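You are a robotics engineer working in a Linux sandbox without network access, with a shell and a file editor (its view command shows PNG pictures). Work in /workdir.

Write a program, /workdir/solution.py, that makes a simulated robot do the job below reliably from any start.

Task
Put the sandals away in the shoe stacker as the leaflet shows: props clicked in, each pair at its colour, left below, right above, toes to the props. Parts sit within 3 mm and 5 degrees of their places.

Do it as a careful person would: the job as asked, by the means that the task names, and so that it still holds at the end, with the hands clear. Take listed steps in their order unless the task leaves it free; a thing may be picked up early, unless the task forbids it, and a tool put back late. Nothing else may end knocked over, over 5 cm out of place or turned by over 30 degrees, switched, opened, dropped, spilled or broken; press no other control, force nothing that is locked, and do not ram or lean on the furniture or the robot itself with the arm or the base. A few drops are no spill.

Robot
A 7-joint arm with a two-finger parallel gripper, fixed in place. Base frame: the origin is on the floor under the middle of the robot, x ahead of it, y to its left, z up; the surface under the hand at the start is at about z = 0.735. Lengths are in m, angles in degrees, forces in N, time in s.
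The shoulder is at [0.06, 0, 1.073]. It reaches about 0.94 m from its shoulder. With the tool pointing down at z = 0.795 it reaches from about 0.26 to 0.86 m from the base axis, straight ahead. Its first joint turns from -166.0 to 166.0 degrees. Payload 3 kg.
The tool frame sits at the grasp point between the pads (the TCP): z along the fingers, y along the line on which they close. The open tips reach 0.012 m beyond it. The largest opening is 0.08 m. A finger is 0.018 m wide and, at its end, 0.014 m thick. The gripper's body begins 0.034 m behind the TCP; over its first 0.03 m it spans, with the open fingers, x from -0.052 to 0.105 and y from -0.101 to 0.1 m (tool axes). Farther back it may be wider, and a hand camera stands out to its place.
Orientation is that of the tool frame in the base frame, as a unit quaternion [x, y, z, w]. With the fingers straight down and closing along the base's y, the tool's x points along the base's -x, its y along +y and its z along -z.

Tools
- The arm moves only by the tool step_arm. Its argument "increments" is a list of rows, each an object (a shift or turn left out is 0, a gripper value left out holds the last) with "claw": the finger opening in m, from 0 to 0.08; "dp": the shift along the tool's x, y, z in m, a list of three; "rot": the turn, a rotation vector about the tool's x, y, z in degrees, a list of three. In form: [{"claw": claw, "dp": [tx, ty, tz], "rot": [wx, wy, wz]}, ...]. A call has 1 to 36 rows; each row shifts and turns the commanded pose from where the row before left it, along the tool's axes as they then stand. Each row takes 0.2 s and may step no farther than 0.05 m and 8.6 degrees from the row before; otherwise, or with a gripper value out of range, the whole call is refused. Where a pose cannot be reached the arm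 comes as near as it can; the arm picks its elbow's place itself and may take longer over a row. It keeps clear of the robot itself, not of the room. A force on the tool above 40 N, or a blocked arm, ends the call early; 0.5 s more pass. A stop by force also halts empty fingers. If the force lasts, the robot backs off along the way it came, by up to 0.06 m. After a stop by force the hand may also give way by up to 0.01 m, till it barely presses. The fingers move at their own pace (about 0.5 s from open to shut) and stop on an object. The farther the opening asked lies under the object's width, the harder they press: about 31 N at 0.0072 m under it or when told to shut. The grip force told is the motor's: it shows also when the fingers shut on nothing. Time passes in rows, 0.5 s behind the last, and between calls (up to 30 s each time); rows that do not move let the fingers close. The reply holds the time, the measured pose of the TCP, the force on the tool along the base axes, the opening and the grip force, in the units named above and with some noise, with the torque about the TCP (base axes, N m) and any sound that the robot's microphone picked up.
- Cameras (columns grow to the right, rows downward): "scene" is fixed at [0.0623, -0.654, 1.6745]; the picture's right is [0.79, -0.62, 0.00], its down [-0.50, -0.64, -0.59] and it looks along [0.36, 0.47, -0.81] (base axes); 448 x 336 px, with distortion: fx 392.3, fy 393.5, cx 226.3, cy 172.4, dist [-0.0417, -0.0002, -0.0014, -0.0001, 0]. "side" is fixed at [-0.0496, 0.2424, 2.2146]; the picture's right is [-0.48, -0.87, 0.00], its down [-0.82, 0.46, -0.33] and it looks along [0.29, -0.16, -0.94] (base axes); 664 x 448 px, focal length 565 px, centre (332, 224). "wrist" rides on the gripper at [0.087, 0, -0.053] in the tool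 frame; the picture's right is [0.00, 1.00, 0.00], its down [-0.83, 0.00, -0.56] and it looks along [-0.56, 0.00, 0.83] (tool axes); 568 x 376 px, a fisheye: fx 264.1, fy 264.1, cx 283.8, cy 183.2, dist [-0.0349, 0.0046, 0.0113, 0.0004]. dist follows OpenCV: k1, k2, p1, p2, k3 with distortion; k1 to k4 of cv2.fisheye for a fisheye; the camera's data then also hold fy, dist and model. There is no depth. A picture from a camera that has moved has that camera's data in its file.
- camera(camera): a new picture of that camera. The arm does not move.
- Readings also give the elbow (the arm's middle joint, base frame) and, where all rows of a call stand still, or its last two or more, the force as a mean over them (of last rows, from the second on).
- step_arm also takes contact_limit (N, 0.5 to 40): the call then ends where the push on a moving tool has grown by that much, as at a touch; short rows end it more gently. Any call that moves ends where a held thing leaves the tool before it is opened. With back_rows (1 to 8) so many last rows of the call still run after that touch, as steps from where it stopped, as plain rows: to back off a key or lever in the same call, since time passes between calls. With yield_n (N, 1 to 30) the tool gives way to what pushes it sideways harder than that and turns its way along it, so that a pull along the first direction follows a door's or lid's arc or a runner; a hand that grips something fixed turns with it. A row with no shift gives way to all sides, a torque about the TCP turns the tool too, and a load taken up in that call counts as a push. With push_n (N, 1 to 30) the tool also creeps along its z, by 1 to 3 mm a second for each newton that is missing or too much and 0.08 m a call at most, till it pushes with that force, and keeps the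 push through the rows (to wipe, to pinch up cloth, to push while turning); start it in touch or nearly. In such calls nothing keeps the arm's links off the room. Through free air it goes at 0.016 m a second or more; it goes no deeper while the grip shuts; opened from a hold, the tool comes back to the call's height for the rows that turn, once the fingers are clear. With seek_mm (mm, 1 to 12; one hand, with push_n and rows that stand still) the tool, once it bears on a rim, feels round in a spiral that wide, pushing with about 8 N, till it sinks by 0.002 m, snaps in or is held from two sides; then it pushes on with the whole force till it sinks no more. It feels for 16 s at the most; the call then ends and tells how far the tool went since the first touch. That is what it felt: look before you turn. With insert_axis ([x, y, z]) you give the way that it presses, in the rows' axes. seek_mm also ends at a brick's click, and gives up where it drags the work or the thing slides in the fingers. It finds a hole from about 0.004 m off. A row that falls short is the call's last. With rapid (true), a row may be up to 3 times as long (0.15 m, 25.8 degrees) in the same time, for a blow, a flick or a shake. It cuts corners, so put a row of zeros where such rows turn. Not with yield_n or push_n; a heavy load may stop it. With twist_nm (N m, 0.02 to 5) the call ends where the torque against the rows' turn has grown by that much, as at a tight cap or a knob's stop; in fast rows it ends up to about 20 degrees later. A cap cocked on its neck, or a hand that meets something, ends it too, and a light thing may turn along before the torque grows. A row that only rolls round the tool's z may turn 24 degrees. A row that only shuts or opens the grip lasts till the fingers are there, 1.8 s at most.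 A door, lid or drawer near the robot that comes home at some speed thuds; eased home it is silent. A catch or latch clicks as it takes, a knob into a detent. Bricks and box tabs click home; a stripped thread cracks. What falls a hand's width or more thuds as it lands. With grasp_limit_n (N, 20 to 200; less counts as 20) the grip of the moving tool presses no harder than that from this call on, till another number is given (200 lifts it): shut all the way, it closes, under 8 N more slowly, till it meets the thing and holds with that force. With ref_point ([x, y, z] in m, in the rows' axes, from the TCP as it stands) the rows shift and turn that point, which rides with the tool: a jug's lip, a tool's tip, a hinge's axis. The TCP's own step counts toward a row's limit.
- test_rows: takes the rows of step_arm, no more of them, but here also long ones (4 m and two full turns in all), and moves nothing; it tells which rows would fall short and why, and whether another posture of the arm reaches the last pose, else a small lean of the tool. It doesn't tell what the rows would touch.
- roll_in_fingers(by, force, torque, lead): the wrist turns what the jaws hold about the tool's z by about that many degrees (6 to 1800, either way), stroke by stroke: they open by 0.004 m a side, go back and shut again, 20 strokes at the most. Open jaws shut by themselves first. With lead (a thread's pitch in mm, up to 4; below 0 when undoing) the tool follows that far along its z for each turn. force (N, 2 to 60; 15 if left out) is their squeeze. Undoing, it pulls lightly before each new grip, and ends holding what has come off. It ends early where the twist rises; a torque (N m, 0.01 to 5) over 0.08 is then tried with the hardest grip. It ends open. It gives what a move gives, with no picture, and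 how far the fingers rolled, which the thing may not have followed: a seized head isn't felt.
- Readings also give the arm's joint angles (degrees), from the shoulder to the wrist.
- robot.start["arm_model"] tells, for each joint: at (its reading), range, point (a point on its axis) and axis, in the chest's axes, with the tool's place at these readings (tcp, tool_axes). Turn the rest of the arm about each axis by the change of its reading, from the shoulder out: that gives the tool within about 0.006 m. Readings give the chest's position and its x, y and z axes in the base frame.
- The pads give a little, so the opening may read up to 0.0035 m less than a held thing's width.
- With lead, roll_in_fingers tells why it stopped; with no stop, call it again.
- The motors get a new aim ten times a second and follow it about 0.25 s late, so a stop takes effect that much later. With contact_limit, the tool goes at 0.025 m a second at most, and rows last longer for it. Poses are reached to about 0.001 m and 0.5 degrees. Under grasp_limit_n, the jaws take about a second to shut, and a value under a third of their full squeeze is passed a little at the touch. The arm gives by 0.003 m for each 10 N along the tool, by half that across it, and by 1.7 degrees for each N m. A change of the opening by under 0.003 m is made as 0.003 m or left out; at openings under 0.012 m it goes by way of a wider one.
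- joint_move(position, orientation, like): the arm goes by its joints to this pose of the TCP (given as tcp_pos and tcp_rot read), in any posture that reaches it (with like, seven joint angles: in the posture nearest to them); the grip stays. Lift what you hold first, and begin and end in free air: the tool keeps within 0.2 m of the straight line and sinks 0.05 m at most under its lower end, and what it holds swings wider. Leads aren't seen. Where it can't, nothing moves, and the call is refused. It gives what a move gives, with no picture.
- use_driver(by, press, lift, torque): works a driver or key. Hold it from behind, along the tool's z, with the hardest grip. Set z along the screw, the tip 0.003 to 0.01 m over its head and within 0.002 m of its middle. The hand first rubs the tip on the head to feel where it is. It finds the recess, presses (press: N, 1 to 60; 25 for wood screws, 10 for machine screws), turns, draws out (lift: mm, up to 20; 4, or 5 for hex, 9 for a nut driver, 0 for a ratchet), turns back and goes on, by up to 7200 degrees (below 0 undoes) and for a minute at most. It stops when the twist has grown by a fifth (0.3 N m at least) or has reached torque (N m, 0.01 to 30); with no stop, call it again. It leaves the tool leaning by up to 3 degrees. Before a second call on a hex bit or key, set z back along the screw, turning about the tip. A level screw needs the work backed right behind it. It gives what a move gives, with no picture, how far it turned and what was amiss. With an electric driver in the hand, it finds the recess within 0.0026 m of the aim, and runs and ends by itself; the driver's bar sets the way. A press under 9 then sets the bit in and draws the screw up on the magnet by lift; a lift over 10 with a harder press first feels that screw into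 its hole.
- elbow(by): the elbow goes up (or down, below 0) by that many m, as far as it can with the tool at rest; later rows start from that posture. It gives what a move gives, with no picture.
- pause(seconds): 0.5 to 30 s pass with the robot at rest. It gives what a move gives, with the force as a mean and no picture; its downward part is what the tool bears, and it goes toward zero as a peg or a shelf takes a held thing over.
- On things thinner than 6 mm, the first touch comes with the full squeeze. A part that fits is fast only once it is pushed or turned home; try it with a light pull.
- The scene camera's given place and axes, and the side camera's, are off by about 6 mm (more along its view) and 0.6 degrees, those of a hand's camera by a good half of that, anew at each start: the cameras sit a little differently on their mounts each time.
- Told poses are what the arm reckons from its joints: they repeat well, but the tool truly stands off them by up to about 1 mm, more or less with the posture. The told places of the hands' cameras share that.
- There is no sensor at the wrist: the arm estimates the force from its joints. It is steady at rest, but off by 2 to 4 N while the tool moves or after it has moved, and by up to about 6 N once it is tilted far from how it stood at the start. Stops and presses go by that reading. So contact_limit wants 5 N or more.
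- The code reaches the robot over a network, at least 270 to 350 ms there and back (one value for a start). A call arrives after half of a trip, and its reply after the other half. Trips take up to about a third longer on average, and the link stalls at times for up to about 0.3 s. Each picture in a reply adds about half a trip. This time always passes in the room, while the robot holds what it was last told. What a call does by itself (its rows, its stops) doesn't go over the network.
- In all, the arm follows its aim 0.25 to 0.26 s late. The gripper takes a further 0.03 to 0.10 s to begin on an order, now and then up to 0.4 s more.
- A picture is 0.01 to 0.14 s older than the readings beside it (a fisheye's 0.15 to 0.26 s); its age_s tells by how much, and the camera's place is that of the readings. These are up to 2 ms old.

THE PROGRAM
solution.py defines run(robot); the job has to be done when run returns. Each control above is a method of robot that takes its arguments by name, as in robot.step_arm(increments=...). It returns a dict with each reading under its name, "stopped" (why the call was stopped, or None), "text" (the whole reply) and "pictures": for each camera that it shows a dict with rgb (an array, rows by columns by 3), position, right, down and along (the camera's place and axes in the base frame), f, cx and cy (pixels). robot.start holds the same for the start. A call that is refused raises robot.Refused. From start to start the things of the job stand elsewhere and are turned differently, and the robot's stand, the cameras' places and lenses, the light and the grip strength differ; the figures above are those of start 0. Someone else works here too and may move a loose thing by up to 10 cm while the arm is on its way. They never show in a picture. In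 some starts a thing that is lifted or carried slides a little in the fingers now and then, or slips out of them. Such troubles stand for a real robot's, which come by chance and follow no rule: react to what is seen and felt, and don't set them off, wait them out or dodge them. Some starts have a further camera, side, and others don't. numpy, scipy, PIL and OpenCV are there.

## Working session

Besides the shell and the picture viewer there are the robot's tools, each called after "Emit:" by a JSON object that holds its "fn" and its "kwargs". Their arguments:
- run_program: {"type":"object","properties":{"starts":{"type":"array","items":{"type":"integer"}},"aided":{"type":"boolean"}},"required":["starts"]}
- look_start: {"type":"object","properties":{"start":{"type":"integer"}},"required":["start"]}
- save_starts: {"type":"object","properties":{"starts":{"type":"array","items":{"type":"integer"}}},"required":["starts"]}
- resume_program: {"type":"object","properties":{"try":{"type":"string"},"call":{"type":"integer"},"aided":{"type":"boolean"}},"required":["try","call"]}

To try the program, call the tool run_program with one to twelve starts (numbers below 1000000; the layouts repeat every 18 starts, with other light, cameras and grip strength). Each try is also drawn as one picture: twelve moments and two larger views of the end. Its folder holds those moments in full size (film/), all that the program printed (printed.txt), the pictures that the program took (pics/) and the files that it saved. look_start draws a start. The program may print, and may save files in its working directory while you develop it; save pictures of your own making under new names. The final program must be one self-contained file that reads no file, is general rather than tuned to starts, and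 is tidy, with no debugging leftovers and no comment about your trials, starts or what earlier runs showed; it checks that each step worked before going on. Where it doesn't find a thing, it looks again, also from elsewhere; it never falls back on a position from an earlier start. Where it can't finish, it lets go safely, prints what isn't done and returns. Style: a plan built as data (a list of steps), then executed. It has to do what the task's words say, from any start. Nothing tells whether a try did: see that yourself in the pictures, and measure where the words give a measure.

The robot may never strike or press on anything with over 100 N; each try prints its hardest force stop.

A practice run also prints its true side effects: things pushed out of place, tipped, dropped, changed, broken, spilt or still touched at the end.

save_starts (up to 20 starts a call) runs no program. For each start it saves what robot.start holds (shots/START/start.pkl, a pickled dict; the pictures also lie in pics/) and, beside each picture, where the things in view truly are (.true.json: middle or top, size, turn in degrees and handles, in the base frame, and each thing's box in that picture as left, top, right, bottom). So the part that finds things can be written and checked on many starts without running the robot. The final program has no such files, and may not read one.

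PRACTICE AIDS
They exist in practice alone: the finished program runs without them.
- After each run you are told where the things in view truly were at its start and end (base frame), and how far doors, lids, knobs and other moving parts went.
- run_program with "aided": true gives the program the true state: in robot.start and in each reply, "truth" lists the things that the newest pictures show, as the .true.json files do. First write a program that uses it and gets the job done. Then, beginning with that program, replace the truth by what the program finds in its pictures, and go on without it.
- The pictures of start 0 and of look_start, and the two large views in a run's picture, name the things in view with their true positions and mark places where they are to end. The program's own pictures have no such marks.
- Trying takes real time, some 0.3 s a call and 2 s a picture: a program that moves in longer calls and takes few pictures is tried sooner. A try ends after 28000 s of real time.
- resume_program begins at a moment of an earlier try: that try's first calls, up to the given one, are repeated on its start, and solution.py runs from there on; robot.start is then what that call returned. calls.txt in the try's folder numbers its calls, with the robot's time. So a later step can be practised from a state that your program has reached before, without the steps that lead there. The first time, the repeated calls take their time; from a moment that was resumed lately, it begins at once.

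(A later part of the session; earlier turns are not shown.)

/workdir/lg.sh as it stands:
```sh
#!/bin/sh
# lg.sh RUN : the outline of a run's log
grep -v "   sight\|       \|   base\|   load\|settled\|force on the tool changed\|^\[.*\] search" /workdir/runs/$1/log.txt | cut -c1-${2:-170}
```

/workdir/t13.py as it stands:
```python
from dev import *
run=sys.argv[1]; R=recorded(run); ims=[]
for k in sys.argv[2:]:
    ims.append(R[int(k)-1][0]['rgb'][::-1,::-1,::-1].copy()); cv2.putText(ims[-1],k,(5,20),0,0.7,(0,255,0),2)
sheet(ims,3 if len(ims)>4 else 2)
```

Emit:
{"fn": "run_program", "kwargs": {"starts": [0,1,8], "aided": true}}

```text
start 0: the program ran to its end; ended at 1015 s after 503 calls; force stops 0; side effects: none; picture: runs/012_start0/film.png
truly, at the start (base frame, m): red beach sandal middle [0.586, -0.439, 0.763], turned -51.0 degrees; stacker deck middle [0.497, 0.208, 0.753], turned -90.0 degrees; red beach sandal middle [0.489, 0.331, 0.763], turned -87.0 degrees; yellow beach sandal middle [0.334, 0.402, 0.763], turned -98.0 degrees; stacker deck middle [0.317, 0.032, 0.753], turned 180.0 degrees; yellow beach sandal middle [0.32, -0.418, 0.763], turned 118.0 degrees; blue beach sandal middle [0.628, 0.303, 0.763], turned -178.0 degrees; stacker deck middle [0.497, -0.224, 0.753], turned -90.0 degrees; blue beach sandal middle [0.447, -0.366, 0.763], turned 91.0 degrees; deck prop middle [0.317, 0.204, 0.78], turned 0.0 degrees; deck prop middle [0.317, -0.143, 0.78], turned 0.0 degrees; deck prop middle [0.317, -0.218, 0.78], turned 0.0 degrees; stacker base middle [0.497, -0.008, 0.763], turned -90.0 degrees; grey work board middle [0.447, -0.008, 0.739], turned -90.0 degrees; stacker leaflet middle [0.789, 0.008, 0.868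], turned -92.0 degrees
truly, at the end (base frame, m): red beach sandal middle [0.495, 0.095, 0.777], turned 2.0 degrees; stacker deck middle [0.496, 0.095, 0.811], turned -89.0 degrees; red beach sandal middle [0.473, 0.096, 0.825], turned 0.0 degrees; yellow beach sandal middle [0.497, -0.004, 0.777], turned 2.0 degrees; stacker deck middle [0.498, -0.005, 0.811], turned -89.0 degrees; yellow beach sandal middle [0.496, 0.242, 0.763], turned -1.0 degrees; blue beach sandal middle [0.498, -0.104, 0.777], turned 2.0 degrees; stacker deck middle [0.498, -0.105, 0.811], turned -89.0 degrees; blue beach sandal middle [0.477, -0.105, 0.825], turned 0.0 degrees; deck prop middle [0.597, 0.096, 0.795], turned -89.0 degrees; deck prop middle [0.597, -0.004, 0.795], turned 90.0 degrees; deck prop middle [0.598, -0.104, 0.795], turned 90.0 degrees; grey work board middle [0.447, -0.008, 0.739], turned -90.0 degrees; stacker base middle [0.497, -0.005, 0.763], turned -89.0 degrees
Looking again: it slipped out of the fingers
Looking again: no left yellow sandal is to be seen
Looking again: no left yellow sandal is to be seen
Looking again: no left yellow sandal is to be seen
Looking again: no left yellow sandal is to be seen
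Looking again: no left yellow sandal is to be seen
Not done: the left yellow sandal in the yellow bay
Not done: the left blue sandal in the blue bay
Not done: the deck in the yellow bay
Not done: the deck in the red bay
Not done: the right yellow sandal in the yellow bay
Not done: the right blue sandal in the blue bay
calls 503 pics 123 time 1015.1

start 1: the program ran to its end; ended at 851 s after 422 calls; force stops 0; side effects: none; picture: runs/012_start1/film.png
truly, at the start (base frame, m): red beach sandal middle [0.715, 0.174, 0.763], turned -51.0 degrees; stacker deck middle [0.204, 0.569, 0.753], turned -45.0 degrees; red beach sandal middle [0.025, 0.684, 0.763], turned 120.0 degrees; yellow beach sandal middle [-0.013, 0.553, 0.763], turned -47.0 degrees; stacker deck middle [0.202, 0.317, 0.753], turned -135.0 degrees; yellow beach sandal middle [0.493, 0.046, 0.763], turned 133.0 degrees; blue beach sandal middle [0.22, 0.709, 0.763], turned -126.0 degrees; stacker deck middle [0.51, 0.264, 0.753], turned -45.0 degrees; blue beach sandal middle [0.575, 0.128, 0.763], turned 136.0 degrees; deck prop middle [0.08, 0.439, 0.78], turned 45.0 degrees; deck prop middle [0.325, 0.194, 0.78], turned 45.0 degrees; deck prop middle [0.378, 0.141, 0.78], turned 45.0 degrees; stacker base middle [0.357, 0.416, 0.763], turned -45.0 degrees; grey work board middle [0.322, 0.381, 0.739], turned -45.0 degrees; stacker leaflet middle [0.521, 0.61, 0.868], turned -43.0 degrees
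truly, at the end (base frame, m): red beach sandal middle [0.286, 0.488, 0.777], turned 45.0 degrees; stacker deck middle [0.286, 0.488, 0.811], turned -45.0 degrees; red beach sandal middle [0.025, 0.684, 0.763], turned 120.0 degrees; yellow beach sandal middle [0.356, 0.416, 0.777], turned 46.0 degrees; stacker deck middle [0.32, 0.39, 0.801], turned 133.0 degrees; yellow beach sandal middle [0.493, 0.046, 0.763], turned 133.0 degrees; blue beach sandal middle [0.427, 0.346, 0.777], turned 46.0 degrees; stacker deck middle [0.507, 0.263, 0.753], turned -44.0 degrees; blue beach sandal middle [0.575, 0.128, 0.763], turned 136.0 degrees; deck prop middle [0.357, 0.559, 0.795], turned -45.0 degrees; deck prop middle [0.428, 0.488, 0.795], turned 134.0 degrees; deck prop middle [0.498, 0.417, 0.795], turned -46.0 degrees; grey work board middle [0.322, 0.381, 0.739], turned -45.0 degrees; stacker base middle [0.357, 0.417, 0.763], turned -45.0 degrees
Looking again: it slipped out of the fingers
Looking again: the left yellow sandal is not where it was
Looking again: no left yellow sandal is to be seen
Looking again: no left yellow sandal is to be seen
Looking again: no left yellow sandal is to be seen
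Looking again: no left yellow sandal is to be seen
Looking again: no left yellow sandal is to be seen
Not done: the left yellow sandal in the yellow bay
Not done: the deck in the yellow bay
Not done: the deck in the blue bay
Not done: the right yellow sandal in the yellow bay
Not done: the right red sandal in the red bay
Not done: the right blue sandal in the blue bay
calls 422 pics 106 time 850.7

start 8: the program ran to its end; ended at 801 s after 428 calls; force stops 0; side effects: none; picture: runs/012_start8/film.png
truly, at the start (base frame, m): red beach sandal middle [0.762, 0.316, 0.763], turned 139.0 degrees; stacker deck middle [0.31, 0.675, 0.753], turned -45.0 degrees; red beach sandal middle [0.175, 0.741, 0.763], turned -42.0 degrees; yellow beach sandal middle [0.056, 0.663, 0.763], turned 108.0 degrees; stacker deck middle [0.308, 0.424, 0.753], turned -135.0 degrees; yellow beach sandal middle [0.617, 0.126, 0.763], turned -44.0 degrees; blue beach sandal middle [0.256, 0.821, 0.763], turned -43.0 degrees; stacker deck middle [0.616, 0.37, 0.753], turned -45.0 degrees; blue beach sandal middle [0.703, 0.221, 0.763], turned 117.0 degrees; deck prop middle [0.186, 0.545, 0.78], turned 45.0 degrees; deck prop middle [0.431, 0.3, 0.78], turned 45.0 degrees; deck prop middle [0.484, 0.247, 0.78], turned 45.0 degrees; grey work board middle [0.428, 0.487, 0.739], turned -45.0 degrees; stacker base middle [0.463, 0.523, 0.763], turned -45.0 degrees
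truly, at the end (base frame, m): red beach sandal middle [0.392, 0.593, 0.777], turned 47.0 degrees; stacker deck middle [0.361, 0.648, 0.772], turned -44.0 degrees; red beach sandal middle [0.251, 0.663, 0.763], turned 44.0 degrees; yellow beach sandal middle [0.462, 0.522, 0.777], turned 45.0 degrees; stacker deck middle [0.463, 0.275, 0.753], turned 45.0 degrees; yellow beach sandal middle [0.215, 0.523, 0.763], turned -46.0 degrees; blue beach sandal middle [0.532, 0.452, 0.777], turned 47.0 degrees; stacker deck middle [0.535, 0.453, 0.811], turned -45.0 degrees; blue beach sandal middle [0.519, 0.437, 0.825], turned 44.0 degrees; deck prop middle [0.463, 0.664, 0.795], turned -45.0 degrees; deck prop middle [0.534, 0.594, 0.795], turned -45.0 degrees; deck prop middle [0.605, 0.523, 0.795], turned 135.0 degrees; stacker base middle [0.463, 0.523, 0.763], turned -45.0 degrees; grey work board middle [0.428, 0.487, 0.739], turned -45.0 degrees; stacker leaflet middle [0.646, 0.729, 0.868], turned -53.0 degrees
Looking again: it slipped out of the fingers
Looking again: the deck has been moved
Looking again: the deck has been moved
Looking again: the deck has been moved
Not done: the left yellow sandal in the yellow bay
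Not done: the deck in the yellow bay
Not done: the deck in the red bay
Not done: the right yellow sandal in the yellow bay
Not done: the right red sandal in the red bay
calls 428 pics 91 time 800.5
```

```bash
cd /workdir; ./lg.sh 012_start0 150 | grep -v "test:\|picked\|lined up\|snap\| click" | sed 's/  */ /g' | awk 'NR>12' | head -70
```

```text
[ 64 p15 124.7] STEP prop blue
[ 64 p15 124.7] approach prop [-179.5 -210.3 -15.4 -90.2 0.3 -0.2] grip [ 0. 0. 58. -0. 0. 0.] 80 strain 0.1
[ 86 p19 160.9] INSPECT prop blue True [0. 0. 0. 0. 0. 0.]
[ 86 p19 160.9] STEP left yellow sandal yellow
[ 86 p19 160.9] approach left yellow sandal [-157.6 407.6 -14.1 -98. -0.5 -0.5] grip [-21. 2.2 13.5 180. 0. 0. ] 68 strain 0.1
[101 p22 189.9] lowered True [ 0.2 -0.2 -0.1 0.1 0.2 -0. ]
[105 p23 194.1] INSPECT left yellow sandal yellow True [ 0.8 1.3 -0.1 0.4 0.4 1.6]
[105 p23 194.1] STEP left red sandal red
[105 p23 194.1] approach left red sandal [ 85.8 -434.7 -16.3 -51.8 -0.3 -0.8] grip [-21. 2.2 13.5 -0. 0. 0. ] 68 strain 4.4
[121 p26 227.8] lowered True [-0.1 -0.2 -0.1 -0.2 0.1 0.1]
[125 p27 231.7] INSPECT left red sandal red True [-0.6 0.6 0.3 -0. -0. 1.5]
[125 p27 231.7] STEP left blue sandal blue
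[125 p27 231.7] approach left blue sandal [ 133.8 307.3 -14.8 -178.9 -0.1 -1.2] grip [-21. 2.2 13.5 -0. 0. 0. ] 68 strain 0.0
[142 p30 265.3] lowered True [-0.7 0.2 0.2 -0.2 -0.2 0.2]
[146 p31 269.2] INSPECT left blue sandal blue True [-1.2 1. 0.7 0.1 0.7 1.7]
[146 p31 269.2] STEP deck yellow
[146 p31 269.2] approach deck [-179.2 39.2 -14.5 -90.6 -0.1 0.2] grip [-40. 0. 13.2 -0. 0. 0. ] 66 strain 15.4
[150 p32 279.1] STEP deck yellow
[150 p32 279.1] approach deck [-179.1 38.6 -14.2 -90.6 0.1 0.1] grip [-40. 0. 13.2 180. 0. 0. ] 66 strain 16.2
[151 p32 282.1] REGROUP [138.3 47.4 -92.1 171. 80.2 48.4 60.1]
[169 p35 323.5] lowered True [ 0.1 0.2 0.2 0.2 -0.2 -0.1]
[172 p35 325.1] REGROUP [-89.8 -53.9 107.8 152.3 100.6 44.3 114.7]
[173 p35 327.8] >> step_arm ['out of reach, approached as far as the arm can: row 4 (row 4: joint 7 at its end (1 is at the shoulder); short'] F [1
[177 p36 339.4] INSPECT deck yellow True [ 1.4 -0.3 -0. 0. 0.1 0. ]
[177 p36 339.4] STEP deck red
[177 p36 339.4] approach deck [ 2.7 213.1 -14.2 -0.5 -0. 0.4] grip [-40. 0. 13.2 -0. 0. 0. ] 74 strain 2.5
[191 p39 367.6] lowered True [ 0. 0. 0.8 0.1 -0.1 -0.1]
[195 p40 371.6] INSPECT deck red True [-0.6 -0.4 0.9 -0.2 0.5 -0.1]
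[195 p40 371.6] STEP deck blue
[195 p40 371.6] approach deck [ -2.5 -218.6 -15.2 -0.7 -0.1 -0.3] grip [-15. 0. 14.8 0. 12. 0. ] 74 strain 2.0
[211 p43 398.8] lowered True [ 0.3 -0.2 -0.1 0.2 0. 0.2]
[215 p44 402.9] INSPECT deck blue True [-0.3 -0.1 0.2 -0.1 0.3 0.1]
[215 p44 402.9] STEP right yellow sandal yellow
[215 p44 402.9] approach right yellow sandal [-180.4 -411.4 -15.8 117.5 -0.5 -0.6] grip [-21. -2.2 15.1 180. -12. -0. ] 68 strain 2.0
[232 p47 438.2] lowered True [-0.2 0.2 0.4 0.2 0. 0. ]
[236 p48 442.7] INSPECT right yellow sandal yellow True [-0. -0. 0.3 0.1 1.5 -0.8]
[236 p48 442.7] STEP right red sandal red
[236 p48 442.7] approach right red sandal [ -4.5 335.9 -14.3 -87.3 0.1 -0.2] grip [-21. -2.2 13.5 180. 0. 0. ] 68 strain 3.0
[253 p52 480.4] lowered True [-1. -0.7 2.3 0.1 -0. 0.1]
[257 p53 484.7] INSPECT right red sandal red False [-0.9 1.6 1.1 0.1 0.3 -0. ]
[257 p53 484.7] STEP right red sandal red
[257 p53 484.7] approach right red sandal [-18.4 101.6 49.8 0. 12.5 0.1] grip [-21. -2.2 13.5 -0. 0. 0. ] 68 strain 2.9
[264 p55 500.0] INSPECT right red sandal red True [-0.4 1.2 0.2 -0. 0.3 -0.2]
[264 p55 500.0] STEP right blue sandal blue
[264 p55 500.0] approach right blue sandal [ -54.1 -360.4 -14.8 90.3 -0.6 -0.4] grip [-21. -2.2 13.5 -0. 0. 0. ] 68 strain 0.3
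[279 p58 528.7] lowered True [ 0.5 -0. 1.4 0.2 -0.3 0.2]
[283 p59 532.8] INSPECT right blue sandal blue True [-0.1 0.3 1. -0.1 1.1 -0. ]
[283 p59 532.8] SURVEY
[301 p65 563.6] STEP left yellow sandal yellow
[301 p65 563.6] stopover right yellow sandal (array([-21. , -2.2, 13.5, -0. , 0. , 0. ]), array([ 3. , 247.5, -14.3, -0.5, -0. , 0.1])) 2.
[301 p65 563.6] approach right yellow sandal [-17.4 -0. 49.2 -0.7 11.3 0.3] grip [-21. -2.2 13.5 -0. 0. 0. ] 68 strain 0.0
[316 p67 597.4] STEP left yellow sandal yellow
[316 p67 597.4] stopover deck (array([-15. , 0. , 14.8, 180. , -12. , -0. ]), array([ -1.6, -252.4, -14.8, -0.5, -0. , 0.1])) 1.9s
[316 p67 597.4] approach deck [ 4.3 -0.3 44.6 0. 12.7 0. ] grip [-15. 0. 14.8 180. -12. -0. ] 74 strain 0.4
[317 p67 600.6] REGROUP [-97.6 -40.8 135.3 132.6 60.7 31.8 -9.6]
[328 p68 624.9] >> step_arm ['stopped in row 6: the held thing left the tool; the commanded pose is now the measured one'] F [0.3, -2.4, 0.3]
[329 p68 626.7] TROUBLE <run_path>.Trouble: it slipped out of the fingers [ 482.9 -6.1 899. -179.3 -24.4 0.4] w 0.0
[333 p68 633.0] SURVEY
[366 p79 704.5] STEP left yellow sandal yellow
[366 p79 704.5] TROUBLE <run_path>.Trouble: no left yellow sandal is to be seen [387.4 322.1 927.6 40.1 -15.3 0.1] w 65.9
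[367 p79 717.4] SURVEY
[400 p90 777.3] STEP left yellow sandal yellow
[400 p90 777.3] TROUBLE <run_path>.Trouble: no left yellow sandal is to be seen [388.4 322.2 928.4 39.8 -15.2 -0. ] w 65.9
[401 p90 790.4] SURVEY
[434 p101 851.9] STEP left yellow sandal yellow
[434 p101 851.9] TROUBLE <run_path>.Trouble: no left yellow sandal is to be seen [388.5 321.9 927.3 40. -15.2 0. ] w 65.9
[435 p101 866.5] SURVEY
[468 p112 926.2] STEP left yellow sandal yellow
[468 p112 926.2] TROUBLE <run_path>.Trouble: no left yellow sandal is to be seen [388.2 321.6 927.1 40.1 -15. 0.1] w 65.9
[469 p112 941.8] SURVEY
```

```bash
cd /workdir; grep "\[301 p65" runs/012_start0/log.txt | grep "sight\|base" | sed 's/  */ /g' | cut -c1-140; for r in 0 1 8; do grep -B3 -A6 "lined up" runs/012_start$r/log.txt | grep "load\|sight.*sandal\|sight deck\|INSPECT [ldr]" | grep -v "sight" | sed 's/  */ /g; s/fits.*err/err/' | cut -c1-120 | tail -n +4; done
```

```text
[301 p65 563.6] base (array([-0.1, 0.1, -1. , -0. , 0. , 0.1]), 'err [ 0.5 -0.8 -0.1] yaw -0.5 tilt 0.1/0') share 0.76 n 7291
[301 p65 563.6] sight right blue sandal share 0.94 n 672 merit 0.85 moved [ 1.3 0.1 -1.6 -0.4 -0.7 0.2] 
[301 p65 563.6] sight right yellow sandal share 0.88 n 755 merit 0.78 moved [-0.3 -0.1 -1. -0.2 -1.5 -0.1] 
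[301 p65 563.6] sight right red sandal share 0.94 n 659 merit 0.85 moved [-0.2 -0.2 -0.4 -0.3 0. -0. ] 
[301 p65 563.6] sight deck share 0.70 n 689 merit 0.62 moved [ 0. -1.4 -1.4 1.8 -0.7 0.7] 
[301 p65 563.6] sight deck share 0.83 n 822 merit 0.70 moved [-1. -0.4 -0.2 -0. 0.2 -0. ] 
[301 p65 563.6] sight deck share 0.72 n 636 merit 0.64 moved [ 0. 0.2 -0.8 -0.3 0.1 0. ] 
[301 p65 563.6] sight left blue sandal share 0.69 n 172 merit 0.61 moved [ 0.8 0.2 -1.1 -0.1 -0.4 0.2] 
[301 p65 563.6] sight left red sandal share 0.70 n 109 merit 0.57 moved [-0.4 -0.4 -0.3 0. -0.2 0. ] 
[301 p65 563.6] sight prop share 0.75 n 506 merit 0.66 moved [-0.3 -0.5 -0.4 -0.1 -0.3 -0.7] 
[301 p65 563.6] sight prop share 0.72 n 451 merit 0.67 moved [-0.5 -0.1 -0.5 -0.1 -0.1 -0.3] 
[301 p65 563.6] sight prop share 0.74 n 456 merit 0.66 moved [-0.4 -0.5 -0.6 -0. -0.3 0.2] 
[301 p65 563.6] sight left yellow sandal share 0.53 n 91 merit 0.46 moved [ 0.1 3. -0.1 -0.4 0.2 -1.4] 
[ 99 p22 186.2] load True [-1. -0.6 0.1 0.5 -0. 2.9] err [-0.6 -1.7 0.4] yaw -2.1 tilt 0.1/1
[105 p23 194.1] INSPECT left yellow sandal yellow True [ 0.8 1.3 -0.1 0.4 0.4 1.6]
[119 p26 223.9] load True [-0. 0.1 0.2 0.7 0.2 2.1] err [ 0.8 -0.9 1.1] yaw -1.2 tilt 0.2/1
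[125 p27 231.7] INSPECT left red sandal red True [-0.6 0.6 0.3 -0. -0. 1.5]
[139 p30 260.6] load True [-3.6 0.8 1.2 -0.2 1. 2. ] err [ 0.6 -1.3 1. ] yaw -1.6 tilt 0.4/1
[146 p31 269.2] INSPECT left blue sandal blue True [-1.2 1. 0.7 0.1 0.7 1.7]
[167 p35 319.3] load True [-0.2 -0.8 -1. -0.1 -0. 0.1] err [ 0.8 -1.3 0.3] yaw -0.4 tilt 12.6/13
[190 p39 364.4] load True [-1.4 0.9 1.5 -0. 0.3 0.2] err [ 1.2 -0.7 -0. ] yaw -0.5 tilt 12.9/13
[195 p40 371.6] INSPECT deck red True [-0.6 -0.4 0.9 -0.2 0.5 -0.1]
[208 p43 393.5] load True [ 0.1 0.5 0.1 -0.2 0.2 0.2] err [ 0.7 -0.2 0.3] yaw -0.2 tilt 13.0/13
[215 p44 402.9] INSPECT deck blue True [-0.3 -0.1 0.2 -0.1 0.3 0.1]
[229 p47 433.4] load True [ 1. -1.2 0.7 0.1 0.9 -1.1] err [ 1.1 -0.8 0.1] yaw 0.9 tilt 12.1/12
[236 p48 442.7] INSPECT right yellow sandal yellow True [-0. -0. 0.3 0.1 1.5 -0.8]
[251 p52 475.0] load True [ 4.1 -0.6 -0.6 -0.5 4.2 -0.4] err [0.7 0. 1. ] yaw 0.4 tilt 13.1/13
[257 p53 484.7] INSPECT right red sandal red False [-0.9 1.6 1.1 0.1 0.3 -0. ]
[277 p58 524.9] load True [-3.9 0.4 0.5 0.2 -3.5 -0.1] err [-0.3 -0.6 1.5] yaw 0.2 tilt 12.8/13
[283 p59 532.8] INSPECT right blue sandal blue True [-0.1 0.3 1. -0.1 1.1 -0. ]
[100 p22 180.1] load True [ 1.1 -0.5 0.5 0.7 3.5 0.2] err [-1.6 -0.5 0.1] yaw -0.1 tilt 0.7/1
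[107 p23 189.0] INSPECT left yellow sandal yellow True [-0. 0.2 0. 0.3 0.3 0.6]
[123 p27 221.8] load True [-1.7 -1.1 0.8 3.2 -3.3 -0.4] err [-1.7 0.4 1.1] yaw -0.2 tilt 0.6/2
[130 p28 230.4] INSPECT left red sandal red True [0.3 0.9 0.2 0. 0.5 0.4]
[146 p32 264.4] load True [ 1. -1.7 5.6 -0.7 1.7 1.4] err [-1.2 0.4 -4.5] yaw -1.2 tilt 0.6/2
[157 p33 277.0] INSPECT left blue sandal blue True [-0.4 0.4 1.1 0.1 0.4 1. ]
[170 p36 301.5] load True [-1.4 -0.2 2.4 0.6 1.2 -0.1] err [-1.5 -0.5 0.2] yaw -0.0 tilt 13.1/13
[175 p37 308.8] INSPECT deck yellow True [ 0.8 0.9 0.2 0.1 0.1 -0. ]
[188 p40 330.3] load True [-0.1 -0.4 -0.3 0.1 0. 0.2] err [-1.8 -0.2 0. ] yaw -0.2 tilt 12.9/13
[194 p41 338.6] INSPECT deck red True [0.3 0. 0.5 0.1 0.1 0.4]
[ 93 p22 171.3] load True [ 0.5 -2. -0.2 -0. 0.4 0.2] err [ 1. 1.6 -0.2] yaw -0.2 tilt 0.1/0
[100 p23 179.6] INSPECT left yellow sandal yellow True [-0.3 -0. -0.1 -0.2 -0.7 0.4]
[113 p26 202.4] load True [ 0.8 -1.5 -0.1 1.3 -0.1 2.1] err [ 1. 0.8 -0. ] yaw -1.8 tilt 0.7/1
[122 p27 212.7] INSPECT left red sandal red True [-0.1 -0.3 -0.1 -0.2 -0. 1.6]
[154 p32 280.4] load True [ 0.6 -1.7 1. 1.5 0.2 2.3] err [ 0.9 1.5 -0.1] yaw -1.6 tilt 0.7/1
[161 p33 288.8] INSPECT left blue sandal blue True [-0.5 1.1 0.3 0.1 0.2 1.5]
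[174 p36 312.2] load True [-1.1 -1.1 0.7 0.1 0. 0.3] err [0.8 1.8 0.2] yaw 0.2 tilt 12.9/13
[179 p37 319.6] INSPECT deck yellow True [-0.1 -0.1 -0.2 -0.1 0.3 -0.2]
[192 p40 343.2] load True [-0.5 -0.1 0.5 0.4 0.1 0.1] err [0.2 0.8 0.1] yaw 0.1 tilt 13.0/13
[197 p41 350.0] INSPECT deck red True [-0.2 0.2 0.1 -0. 0.2 0. ]
[210 p44 370.2] load True [-0.3 -0.4 -0.1 0.2 -0.2 0.1] err [ 0.7 -0.1 -0. ] yaw -0.2 tilt 12.5/13
[215 p45 377.1] INSPECT deck blue True [ 0.8 -0. 0.2 0. 0.1 -0.2]
[229 p48 407.5] load True [-1.2 -1.2 0.4 -1.7 -0.1 -1. ] err [1.7 2.2 0.3] yaw 1.6 tilt 12.6/12
[237 p49 416.9] INSPECT right yellow sandal yellow True [-0.6 0.3 0.1 -0.1 0.1 -1.3]
[250 p52 443.8] load True [ 3. 0.2 0. -0.6 0.5 0.9] err [0.9 0.9 1.1] yaw -0.1 tilt 13.5/13
[257 p53 454.2] INSPECT right red sandal red True [-0.2 -0.4 0.2 0.1 0.2 0.4]
[270 p56 477.4] load True [ 0.1 -0.7 0.6 -0.6 0.4 -0.9] err [1.1 2.1 0.1] yaw 1.0 tilt 12.5/13
[279 p57 487.9] INSPECT right blue sandal blue True [ 0.5 -0.1 0.1 -0.1 0.5 -0.7]
```

```bash
cd /workdir; python3 t13.py 012_start0 60 61 62 63 64 65
```

```text
(no output)
```

View /workdir/v/a.png

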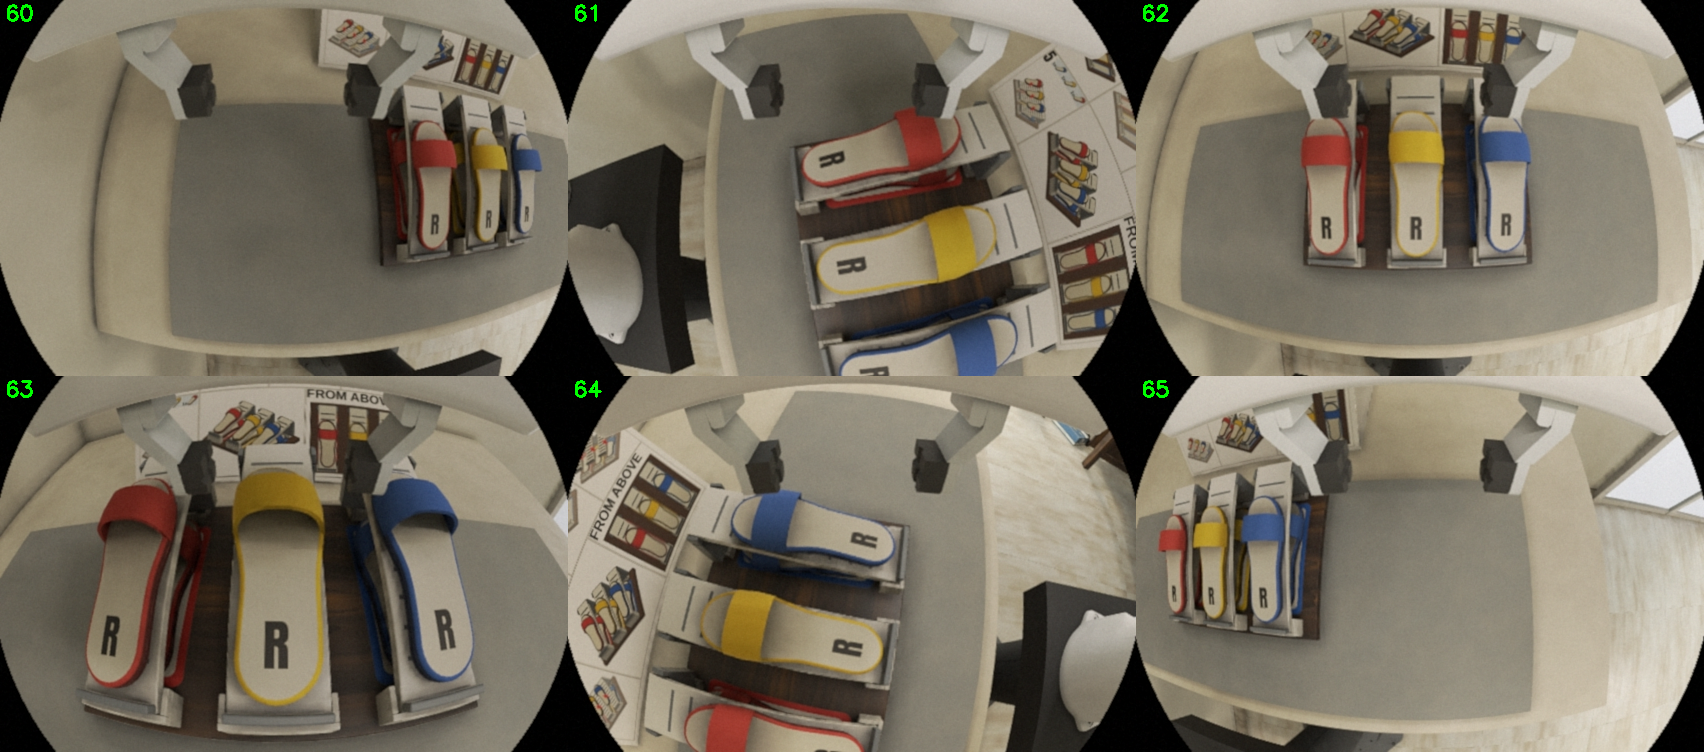

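```bash
cd /workdir; awk '/\[194 p41/,/p56 /' runs/012_start1/log.txt | grep -v "test:\|sight prop\|settled" | sed 's/  */ /g' | cut -c1-150 | head -60;  echo; awk '/\[279 p57/,0' runs/012_start8/log.txt | grep -v "test:\|sight \|settled\|       \| base \|picked\|changed by" | sed 's/  */ /g' | cut -c1-150 | head -50
```

```text
[194 p41 338.6] base (array([-0.2, 0.3, -1.3, -0.2, -0. , 0.1]), 'err [-2.2 -0.4 -0.3] yaw -0.1 tilt 0.1/0') share 0.77 n 842
[194 p41 338.6] sight deck share 0.97 n 253 merit 0.93 moved [0.3 0. 0.5 0.1 0.1 0.4] err [-2. -0.1 0.9] yaw 0.3 tilt 12.7/13
[194 p41 338.6] INSPECT deck red True [0.3 0. 0.5 0.1 0.1 0.4]
[194 p41 338.6] STEP deck blue
[194 p41 338.6] approach deck [ 0.8 -215.7 -15.5 -0. 0. -0.5] grip [-15. 0. 14.8 0. 12. 0. ] 74 strain 3.5
[198 p42 350.4] sight deck share 0.99 n 252 merit 0.93 moved [-0.1 -0. 0.7 0.4 -0. -0. ] err [-1.8 0.3 0.5] yaw -0.1 tilt 0.1/0
[198 p42 350.4] sight right yellow sandal share 1.00 n 8 merit 0.14 moved [-0.3 0.2 0.1 -0. -0.1 0.2] err [ 0.5 0.9 -0.9] yaw 0.1 tilt 0.6/0
[198 p42 350.4] sight right blue sandal share 0.82 n 116 merit 0.78 moved [-0.4 -0.2 0.3 0.2 -0.8 0.2] err [ 0.3 1.7 -0.4] yaw -0.0 tilt 0.7/0
[202 p42 358.5] picked [ 0.2 -0.4 -0.6 -0.2 -0.2 0.1] w 57.1 f 38.1 [ 25. 30. 6. 140. 14. -1. -29.]
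[204 p42 360.7] >> step_arm ['stopped in row 5: the held thing left the tool; the commanded pose is now the measured one'] F [-0.3, 1.2, -0.7]
[205 p42 362.6] TROUBLE <run_path>.Trouble: it slipped out of the fingers [498.5 252.3 831.6 44.9 12. -0.1] w 0.0
[209 p42 369.9] SURVEY
[227 p48 400.4] base (array([ 0.1, 0.4, -1.1, -0. , 0. , -0.1]), 'err [-2.2 0. -0.1] yaw -0.1 tilt 0.1/0') share 0.81 n 7226
[227 p48 400.4] sight deck share 0.82 n 1394 merit 0.85 moved [-0.3 -0.4 -1.2 0.7 0.2 -0. ] 
[227 p48 400.4] sight deck share 0.94 n 1608 merit 0.94 moved [-0.4 0. -0.7 -0.1 0.2 -0. ] 
[227 p48 400.4] sight left blue sandal share 0.84 n 726 merit 0.84 moved [ 0.1 0.3 -0.7 -2.1 -0.5 0.1] 
[227 p48 400.4] sight left red sandal share 0.63 n 151 merit 0.49 moved [ 0.5 -0.1 -0.8 0. -1. -0. ] 
[227 p48 400.4] sight left yellow sandal share 0.57 n 96 merit 0.46 moved [ 0.3 2.2 -0.4 -0.4 0.5 -2.7] 
[227 p48 400.4] sight right red sandal share 0.93 n 290 merit 0.85 moved [ 0.2 0.1 -0. 0.3 -0.5 -0. ] 
[227 p48 400.4] sight right blue sandal share 0.92 n 343 merit 0.86 moved [-0.3 -0.1 0.1 -0.2 0.2 0.1] 
[227 p48 400.4] sight right yellow sandal share 0.85 n 294 merit 0.82 moved [-0.2 0. -0.2 0.6 0.2 0.1] 
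[227 p48 400.4] search True 12 9.7s
[227 p48 400.4] prop (array([101., 0., 0., -0., 0., 0.]), 'seated', 'err [-0.9 0.6 0.5] yaw 0.9 tilt 0.0/0')
[227 p48 400.4] prop (array([ 101., -100., 0., -0., 0., 0.]), 'seated', 'err [-1.7 0.3 0.5] yaw 0.9 tilt 0.0/0')
[227 p48 400.4] prop (array([101., 100., 0., -0., 0., 0.]), 'seated', 'err [-1.4 0.9 0.5] yaw -0.1 tilt 0.0/0')
[227 p48 400.4] deck (array([ 3.7, 0.9, 44.6, -0. , 12.7, 0.1]), 'seated', 'err [-1.5 0.2 1.8] yaw -0.1 tilt 12.7/13')
[227 p48 400.4] deck (array([ 3.1, 100. , 44.9, 0.4, 12.7, -0. ]), 'seated', 'err [-1.9 0.4 2. ] yaw 0.3 tilt 12.7/13')
[227 p48 400.4] deck (array([ -1.7, -214.7, -15.5, 0.7, -0. , -0.5]), '', 'err [-1.3 0.4 -0.1] yaw -0.4 tilt 0.5/0')
[227 p48 400.4] left yellow sandal (array([ 0.2, 2.3, -0.4, -2.1, -0.8, -0.1]), '', 'err [-1.1 3. 0.4] yaw -3.2 tilt 0.8/0')
[227 p48 400.4] right yellow sandal (array([-164.2, -358.4, -16. , 88. , -0.9, 1. ]), '', 'err [ 0.6 0.4 -1.2] yaw -0.1 tilt 1.3/0')
[227 p48 400.4] left red sandal (array([ 0.3, 100.9, 0.2, 0.4, -0.5, 0. ]), 'seated', 'err [-1.6 0.5 1. ] yaw 0.3 tilt 0.5/0')
[227 p48 400.4] right red sandal (array([-45.3, 423.7, -15. , 75.1, -0.3, 0.8]), '', 'err [ 0.1 0.6 -0.3] yaw -0.0 tilt 0.9/0')
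[227 p48 400.4] left blue sandal (array([ -0.4, -99.6, 1.1, 1. , -0.4, 0.1]), 'seated', 'err [-1.8 0.1 1.9] yaw -0.1 tilt 0.5/0')
[227 p48 400.4] right blue sandal (array([ -49.1, -358.3, -15.4, 90.9, -1.1, -1. ]), '', 'err [ 0.7 1.9 -0.7] yaw -0.2 tilt 1.5/0')
[227 p48 400.4] STEP left yellow sandal yellow
[227 p48 400.4] stopover deck (array([-15. , 0. , 13.2, -0. , 0. , 0. ]), array([-174.2, 175.3, -14.3, -90. , -0.1, -0. ])) 2.2s
[227 p48 400.4] approach deck [ 3.7 0.9 44.6 -0. 12.7 0.1] grip [-15. 0. 13.2 -0. 0. 0. ] 74 strain 0.0
[231 p49 422.1] sight deck share 0.94 n 254 merit 0.86 moved [-0.8 -0.1 -0.4 -0.3 0.4 -0.1] err [-2.2 0.1 1.2] yaw -0.3 tilt 12.3/13
[231 p49 422.1] sight left yellow sandal share 0.00 n 0 merit 0.02 moved [ 0. -0. 0. 0. -0. 0.] err [-1.1 3. 0.4] yaw -3.2 tilt 0.8/0
[235 p49 430.0] picked [-0. -0.1 -0.6 0.1 0.1 0.2] w 57.2 f 38.3 [ 49. 20. 2. 144. -25. 5. 31.]
[240 p50 443.1] load True [-1.8 0.7 0.8 0. 0.3 0.2] fits 1 first 0.80 n 202 best 0.80 err [-0.4 -0.9 0.1] yaw -0.6 tilt 0.2/0
[244 p50 461.2] >> step_arm ['stopped in row 6: the force on the tool changed by as much as was asked; the commanded pose now lies on the ro'] F [0.6,
[245 p50 462.5] STEP left yellow sandal yellow
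[245 p50 462.5] approach left yellow sandal [ 0.2 2.3 -0.4 -2.1 -0.8 -0.1] grip [-37. 2.2 15.1 180. -12. -0. ] 56 strain 7.3
[250 p51 476.3] sight left yellow sandal share 0.08 n 129 merit 0.07 moved [-1.6 -0.4 0. 0. -0. -0.1] err [-2. 1.9 0.5] yaw -3.3 tilt 0.8/0
[250 p51 476.3] TROUBLE <run_path>.Trouble: the left yellow sandal is not where it was [ 332.6 400.5 857. -137.4 -11.2 0. ] w 57.8
[252 p51 480.1] SURVEY
[270 p57 512.4] base (array([-0.1, 0.4, -1.1, -0. , 0.1, -0.1]), 'err [-2.2 0.4 -0.1] yaw -0.1 tilt 0.1/0') share 0.68 n 7063
[270 p57 512.4] sight deck share 0.82 n 1394 merit 0.84 moved [-0.4 -0.3 -1.1 0.4 0.2 -0.1] 
[270 p57 512.4] sight left blue sandal share 0.85 n 734 merit 0.84 moved [-0. 0.2 -0.5 -2.3 -0.5 0.1] 
[270 p57 512.4] sight left red sandal share 0.63 n 156 merit 0.49 moved [ 0.5 -0.4 -0.7 0. -0.4 0.3] 
[270 p57 512.4] sight deck share 0.00 n 925 merit 0.11 moved [ 0.3 0.2 -0. -0. 0. 1.2] 
[270 p57 512.4] sight right red sandal share 0.93 n 287 merit 0.84 moved [ 0.2 0.1 0. 0.2 -0.1 -0. ] 
[270 p57 512.4] sight right blue sandal share 0.91 n 339 merit 0.85 moved [ 0. -0.1 0.1 -0.1 0. -0. ] 
[270 p57 512.4] sight deck share 0.91 n 1264 merit 0.92 moved [-0.2 0. 0.2 -0. -0. 0. ] 
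[270 p57 512.4] sight right yellow sandal share 0.86 n 293 merit 0.82 moved [-0.1 0.2 -0. 0.5 -0.1 0.1] 
[270 p57 512.4] search True 11 18.4s
[285 p62 557.4] base (array([ 0. , 0. , -1.1, -0. , 0.1, -0.1]), 'err [-2.2 0.4 -0.1] yaw -0.1 tilt 0.1/0') share 0.80 n 8661
[285 p62 557.4] sight deck share 0.83 n 2059 merit 0.85 moved [-0.4 -0.1 -1.3 0. 0.1 -0.1] 
[285 p62 557.4] sight deck share 0.94 n 2032 merit 0.94 moved [-0. -0.1 -0.1 0.2 0. -0. ] 

[279 p57 487.9] INSPECT right blue sandal blue True [ 0.5 -0.1 0.1 -0.1 0.5 -0.7]
[279 p57 487.9] SURVEY
[297 p63 518.1] STEP left yellow sandal yellow
[297 p63 518.1] stopover right yellow sandal (array([-21. , -2.2, 13.5, -0. , 0. , 0. ]), array([-174.2, 174.7, -14.5, -90. , 0. , -0. ])) 3.4s
[297 p63 518.1] approach right yellow sandal [-18. 0.3 48.9 -1.3 12.7 0.2] grip [-21. -2.2 13.5 -0. 0. 0. ] 68 strain 0.0
[308 p65 545.3] load True [ 2.3 -0.6 1. -0.1 -0.1 -1.4] fits 1 first 0.95 n 91 best 0.95 err [ 0.4 1.3 -0. ] yaw 0.6 tilt 0.3/0
[312 p65 551.4] STEP left yellow sandal yellow
[312 p65 551.4] stopover deck (array([-15. , 0. , 14.8, 180. , -12. , -0. ]), array([-174.3, -175.3, -14.4, 90. , -0. , 0. ])) 1.9s
[312 p65 551.4] approach deck [ 2.9 -0.1 44.1 -0.2 12.5 -0.1] grip [-15. 0. 14.8 180. -12. -0. ] 74 strain 0.4
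[325 p67 587.6] load True [-0.1 -0.9 0.6 0.3 0. -0.2] fits 1 first 0.94 n 171 best 0.94 err [ 0.4 -1.5 -0.5] yaw -0.3 tilt 0.4/0
[329 p67 593.7] STEP left yellow sandal yellow
[329 p67 593.7] stopover left yellow sandal None 0.2s
[329 p67 593.7] stopover right red sandal (array([-21. , -2.2, 13.5, -0. , 0. , 0. ]), array([-49.1, 249.6, -14.6, -0. , -0. , -0. ])) 3.1s
[329 p67 593.7] approach right red sandal [-17.6 99.6 49.1 0.4 12.6 0. ] grip [-21. -2.2 13.5 -0. 0. 0. ] 68 strain 0.0
[340 p69 616.8] load True [ 0.5 -0.8 1. -0.2 0.4 -0.7] fits 1 first 0.93 n 87 best 0.93 err [ 0.6 1.3 -0.1] yaw 0.7 tilt 0.6/0
[344 p69 623.0] STEP left yellow sandal yellow
[344 p69 623.0] stopover left yellow sandal None 0.3s
[344 p69 623.0] stopover deck (array([-15. , 0. , 13.2, -0. , 0. , 0. ]), array([ 0.9, 349.6, -14.7, -0. , -0. , -0. ])) 2.5s
[344 p69 623.0] approach deck [ 2.6 98.9 43.6 0.1 12.9 1.8] grip [-15. 0. 13.2 -0. 0. 0. ] 74 strain 0.0
[354 p70 641.4] >> step_arm ['stopped in row 8: the held thing left the tool; the commanded pose is now the measured one'] F [1.4, 0.3, -0.4]
[355 p70 643.2] TROUBLE <run_path>.Trouble: it slipped out of the fingers [342.1 623.9 881.8 45. 9.2 0. ] w 0.0
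[359 p70 649.5] SURVEY
[377 p76 676.6] search True 12 14.8s
[377 p76 676.6] STEP left yellow sandal yellow
[377 p76 676.6] stopover left yellow sandal None 0.2s
[377 p76 676.6] stopover right blue sandal (array([-21. , -2.2, 13.5, -0. , 0. , 0. ]), array([ -24.5, -250.2, -14.5, -0. , -0. , -0. ])) 4.1s
[377 p76 676.6] approach right blue sandal [ -16.9 -100.1 49.1 -0.7 12.3 0.1] grip [-21. -2.2 13.5 -0. 0. 0. ] 68 strain 0.0
[381 p77 704.2] TROUBLE <run_path>.Trouble: the deck has been moved [476.7 393.2 887.3 44.6 12.2 0.1] w 69.2
[382 p77 706.0] SURVEY
[400 p83 735.1] STEP left yellow sandal yellow
[400 p83 735.1] stopover left yellow sandal None 0.3s
[400 p83 735.1] stopover right blue sandal (array([-21. , -2.2, 13.5, -0. , 0. , 0. ]), array([ -24.4, -250.3, -14.5, -0.1, -0. , -0. ])) 3.7s
[400 p83 735.1] approach right blue sandal [-17.1 -99.9 48.9 -0.9 12.2 -0.1] grip [-21. -2.2 13.5 -0. 0. 0. ] 68 strain 0.0
[404 p84 748.7] TROUBLE <run_path>.Trouble: the deck has been moved [475.2 394.4 888.6 44.3 12.2 0. ] w 69.2
[405 p84 750.6] SURVEY
[423 p90 779.5] STEP left yellow sandal yellow
[423 p90 779.5] stopover left yellow sandal None 0.4s
[423 p90 779.5] stopover right blue sandal (array([-21. , -2.2, 15.1, 180. , -12. , -0. ]), array([ -24.3, -250.1, -14.5, -0. , -0. , -0. ])) 5.4s
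[423 p90 779.5] approach right blue sandal [ -16.9 -100.2 48.7 -0.9 12.2 -0.1] grip [-21. -2.2 15.1 180. -12. -0. ] 68 strain 0.6
[427 p91 798.9] TROUBLE <run_path>.Trouble: the deck has been moved [ 498.8 415. 899.1 -135.5 -24.3 0.5] w 69.2
[428 p91 800.5] END cpu 112
```

```bash
cd /workdir; grep "\[381 p77\|\[377 p76.*deck\|\[400 p83.*deck" runs/012_start8/log.txt | sed 's/  */ /g' | cut -c1-150; python3 t13.py 012_start8 71 72 73 77
```

```text
[377 p76 676.6] sight deck share 0.69 n 678 merit 0.64 moved [-0.1 0.4 -1. 0.1 0.1 -0.1] 
[377 p76 676.6] sight deck share 0.97 n 914 merit 0.96 moved [ 0. -0.1 0.1 -0.2 0.1 0.1] 
[377 p76 676.6] deck (array([-174.2, -175.4, -14.4, 89.8, -0.1, -0.2]), '', 'err [ 0.5 -1.3 0.3] yaw -0.1 tilt 0.3/0')
[377 p76 676.6] deck (array([ 3.6, -100. , 44.7, -0.2, 12.7, 0.1]), 'seated', 'err [-0.1 1.2 1.2] yaw -0.1 tilt 12.7/13')
[377 p76 676.6] deck (array([-168.7, -162.3, 2.6, -91.9, -3.7, 7.4]), '', 'err [-13.1 5. 17.3] yaw 178.2 tilt 8.3/0')
[381 p77 704.2] sight right blue sandal share 0.93 n 104 merit 0.86 moved [-0.2 0.2 -0.2 -0.2 0.1 -0.1] err [-0.1 1.4 0.6] yaw 0.2 tilt 12.2/13
[381 p77 704.2] sight deck share 0.85 n 5 merit 0.23 moved [-0. 0.1 0. -0. 0. -0.2] err [ 0.5 -1.2 0.4] yaw -0.3 tilt 0.3/0
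[381 p77 704.2] sight deck share 0.11 n 104 merit 0.20 moved [-0.7 -0.1 -0.4 -0. 0.5 0.2] err [-13.7 5.1 16.9] yaw 178.4 tilt 8.5/0
[381 p77 704.2] TROUBLE <run_path>.Trouble: the deck has been moved [476.7 393.2 887.3 44.6 12.2 0.1] w 69.2
[400 p83 735.1] sight deck share 0.66 n 681 merit 0.62 moved [-0.1 0.5 -0.9 0.2 0.1 -0.1] 
[400 p83 735.1] sight deck share 0.59 n 908 merit 0.67 moved [ 4.6 -0.7 -0.9 1.3 1. 179.7] 
[400 p83 735.1] sight deck share 0.93 n 204 merit 0.94 moved [ 1.8 0.1 0.1 0. -0.6 -0.2] 
[400 p83 735.1] deck (array([-174.3, -173.7, -14.3, 89.5, 0.4, -0.2]), '', 'err [ 2.2 -1.1 0.5] yaw -0.4 tilt 0.5/0')
[400 p83 735.1] deck (array([ 3.6, -100. , 44.7, -0.2, 12.7, 0.1]), 'seated', 'err [-0.1 1.4 1.2] yaw -0.1 tilt 12.7/13')
[400 p83 735.1] deck (array([-169.3, -166.9, 1.3, 87.8, 4.6, -6.8]), '', 'err [ 8.5 -4.6 16. ] yaw -2.1 tilt 8.2/0')
```

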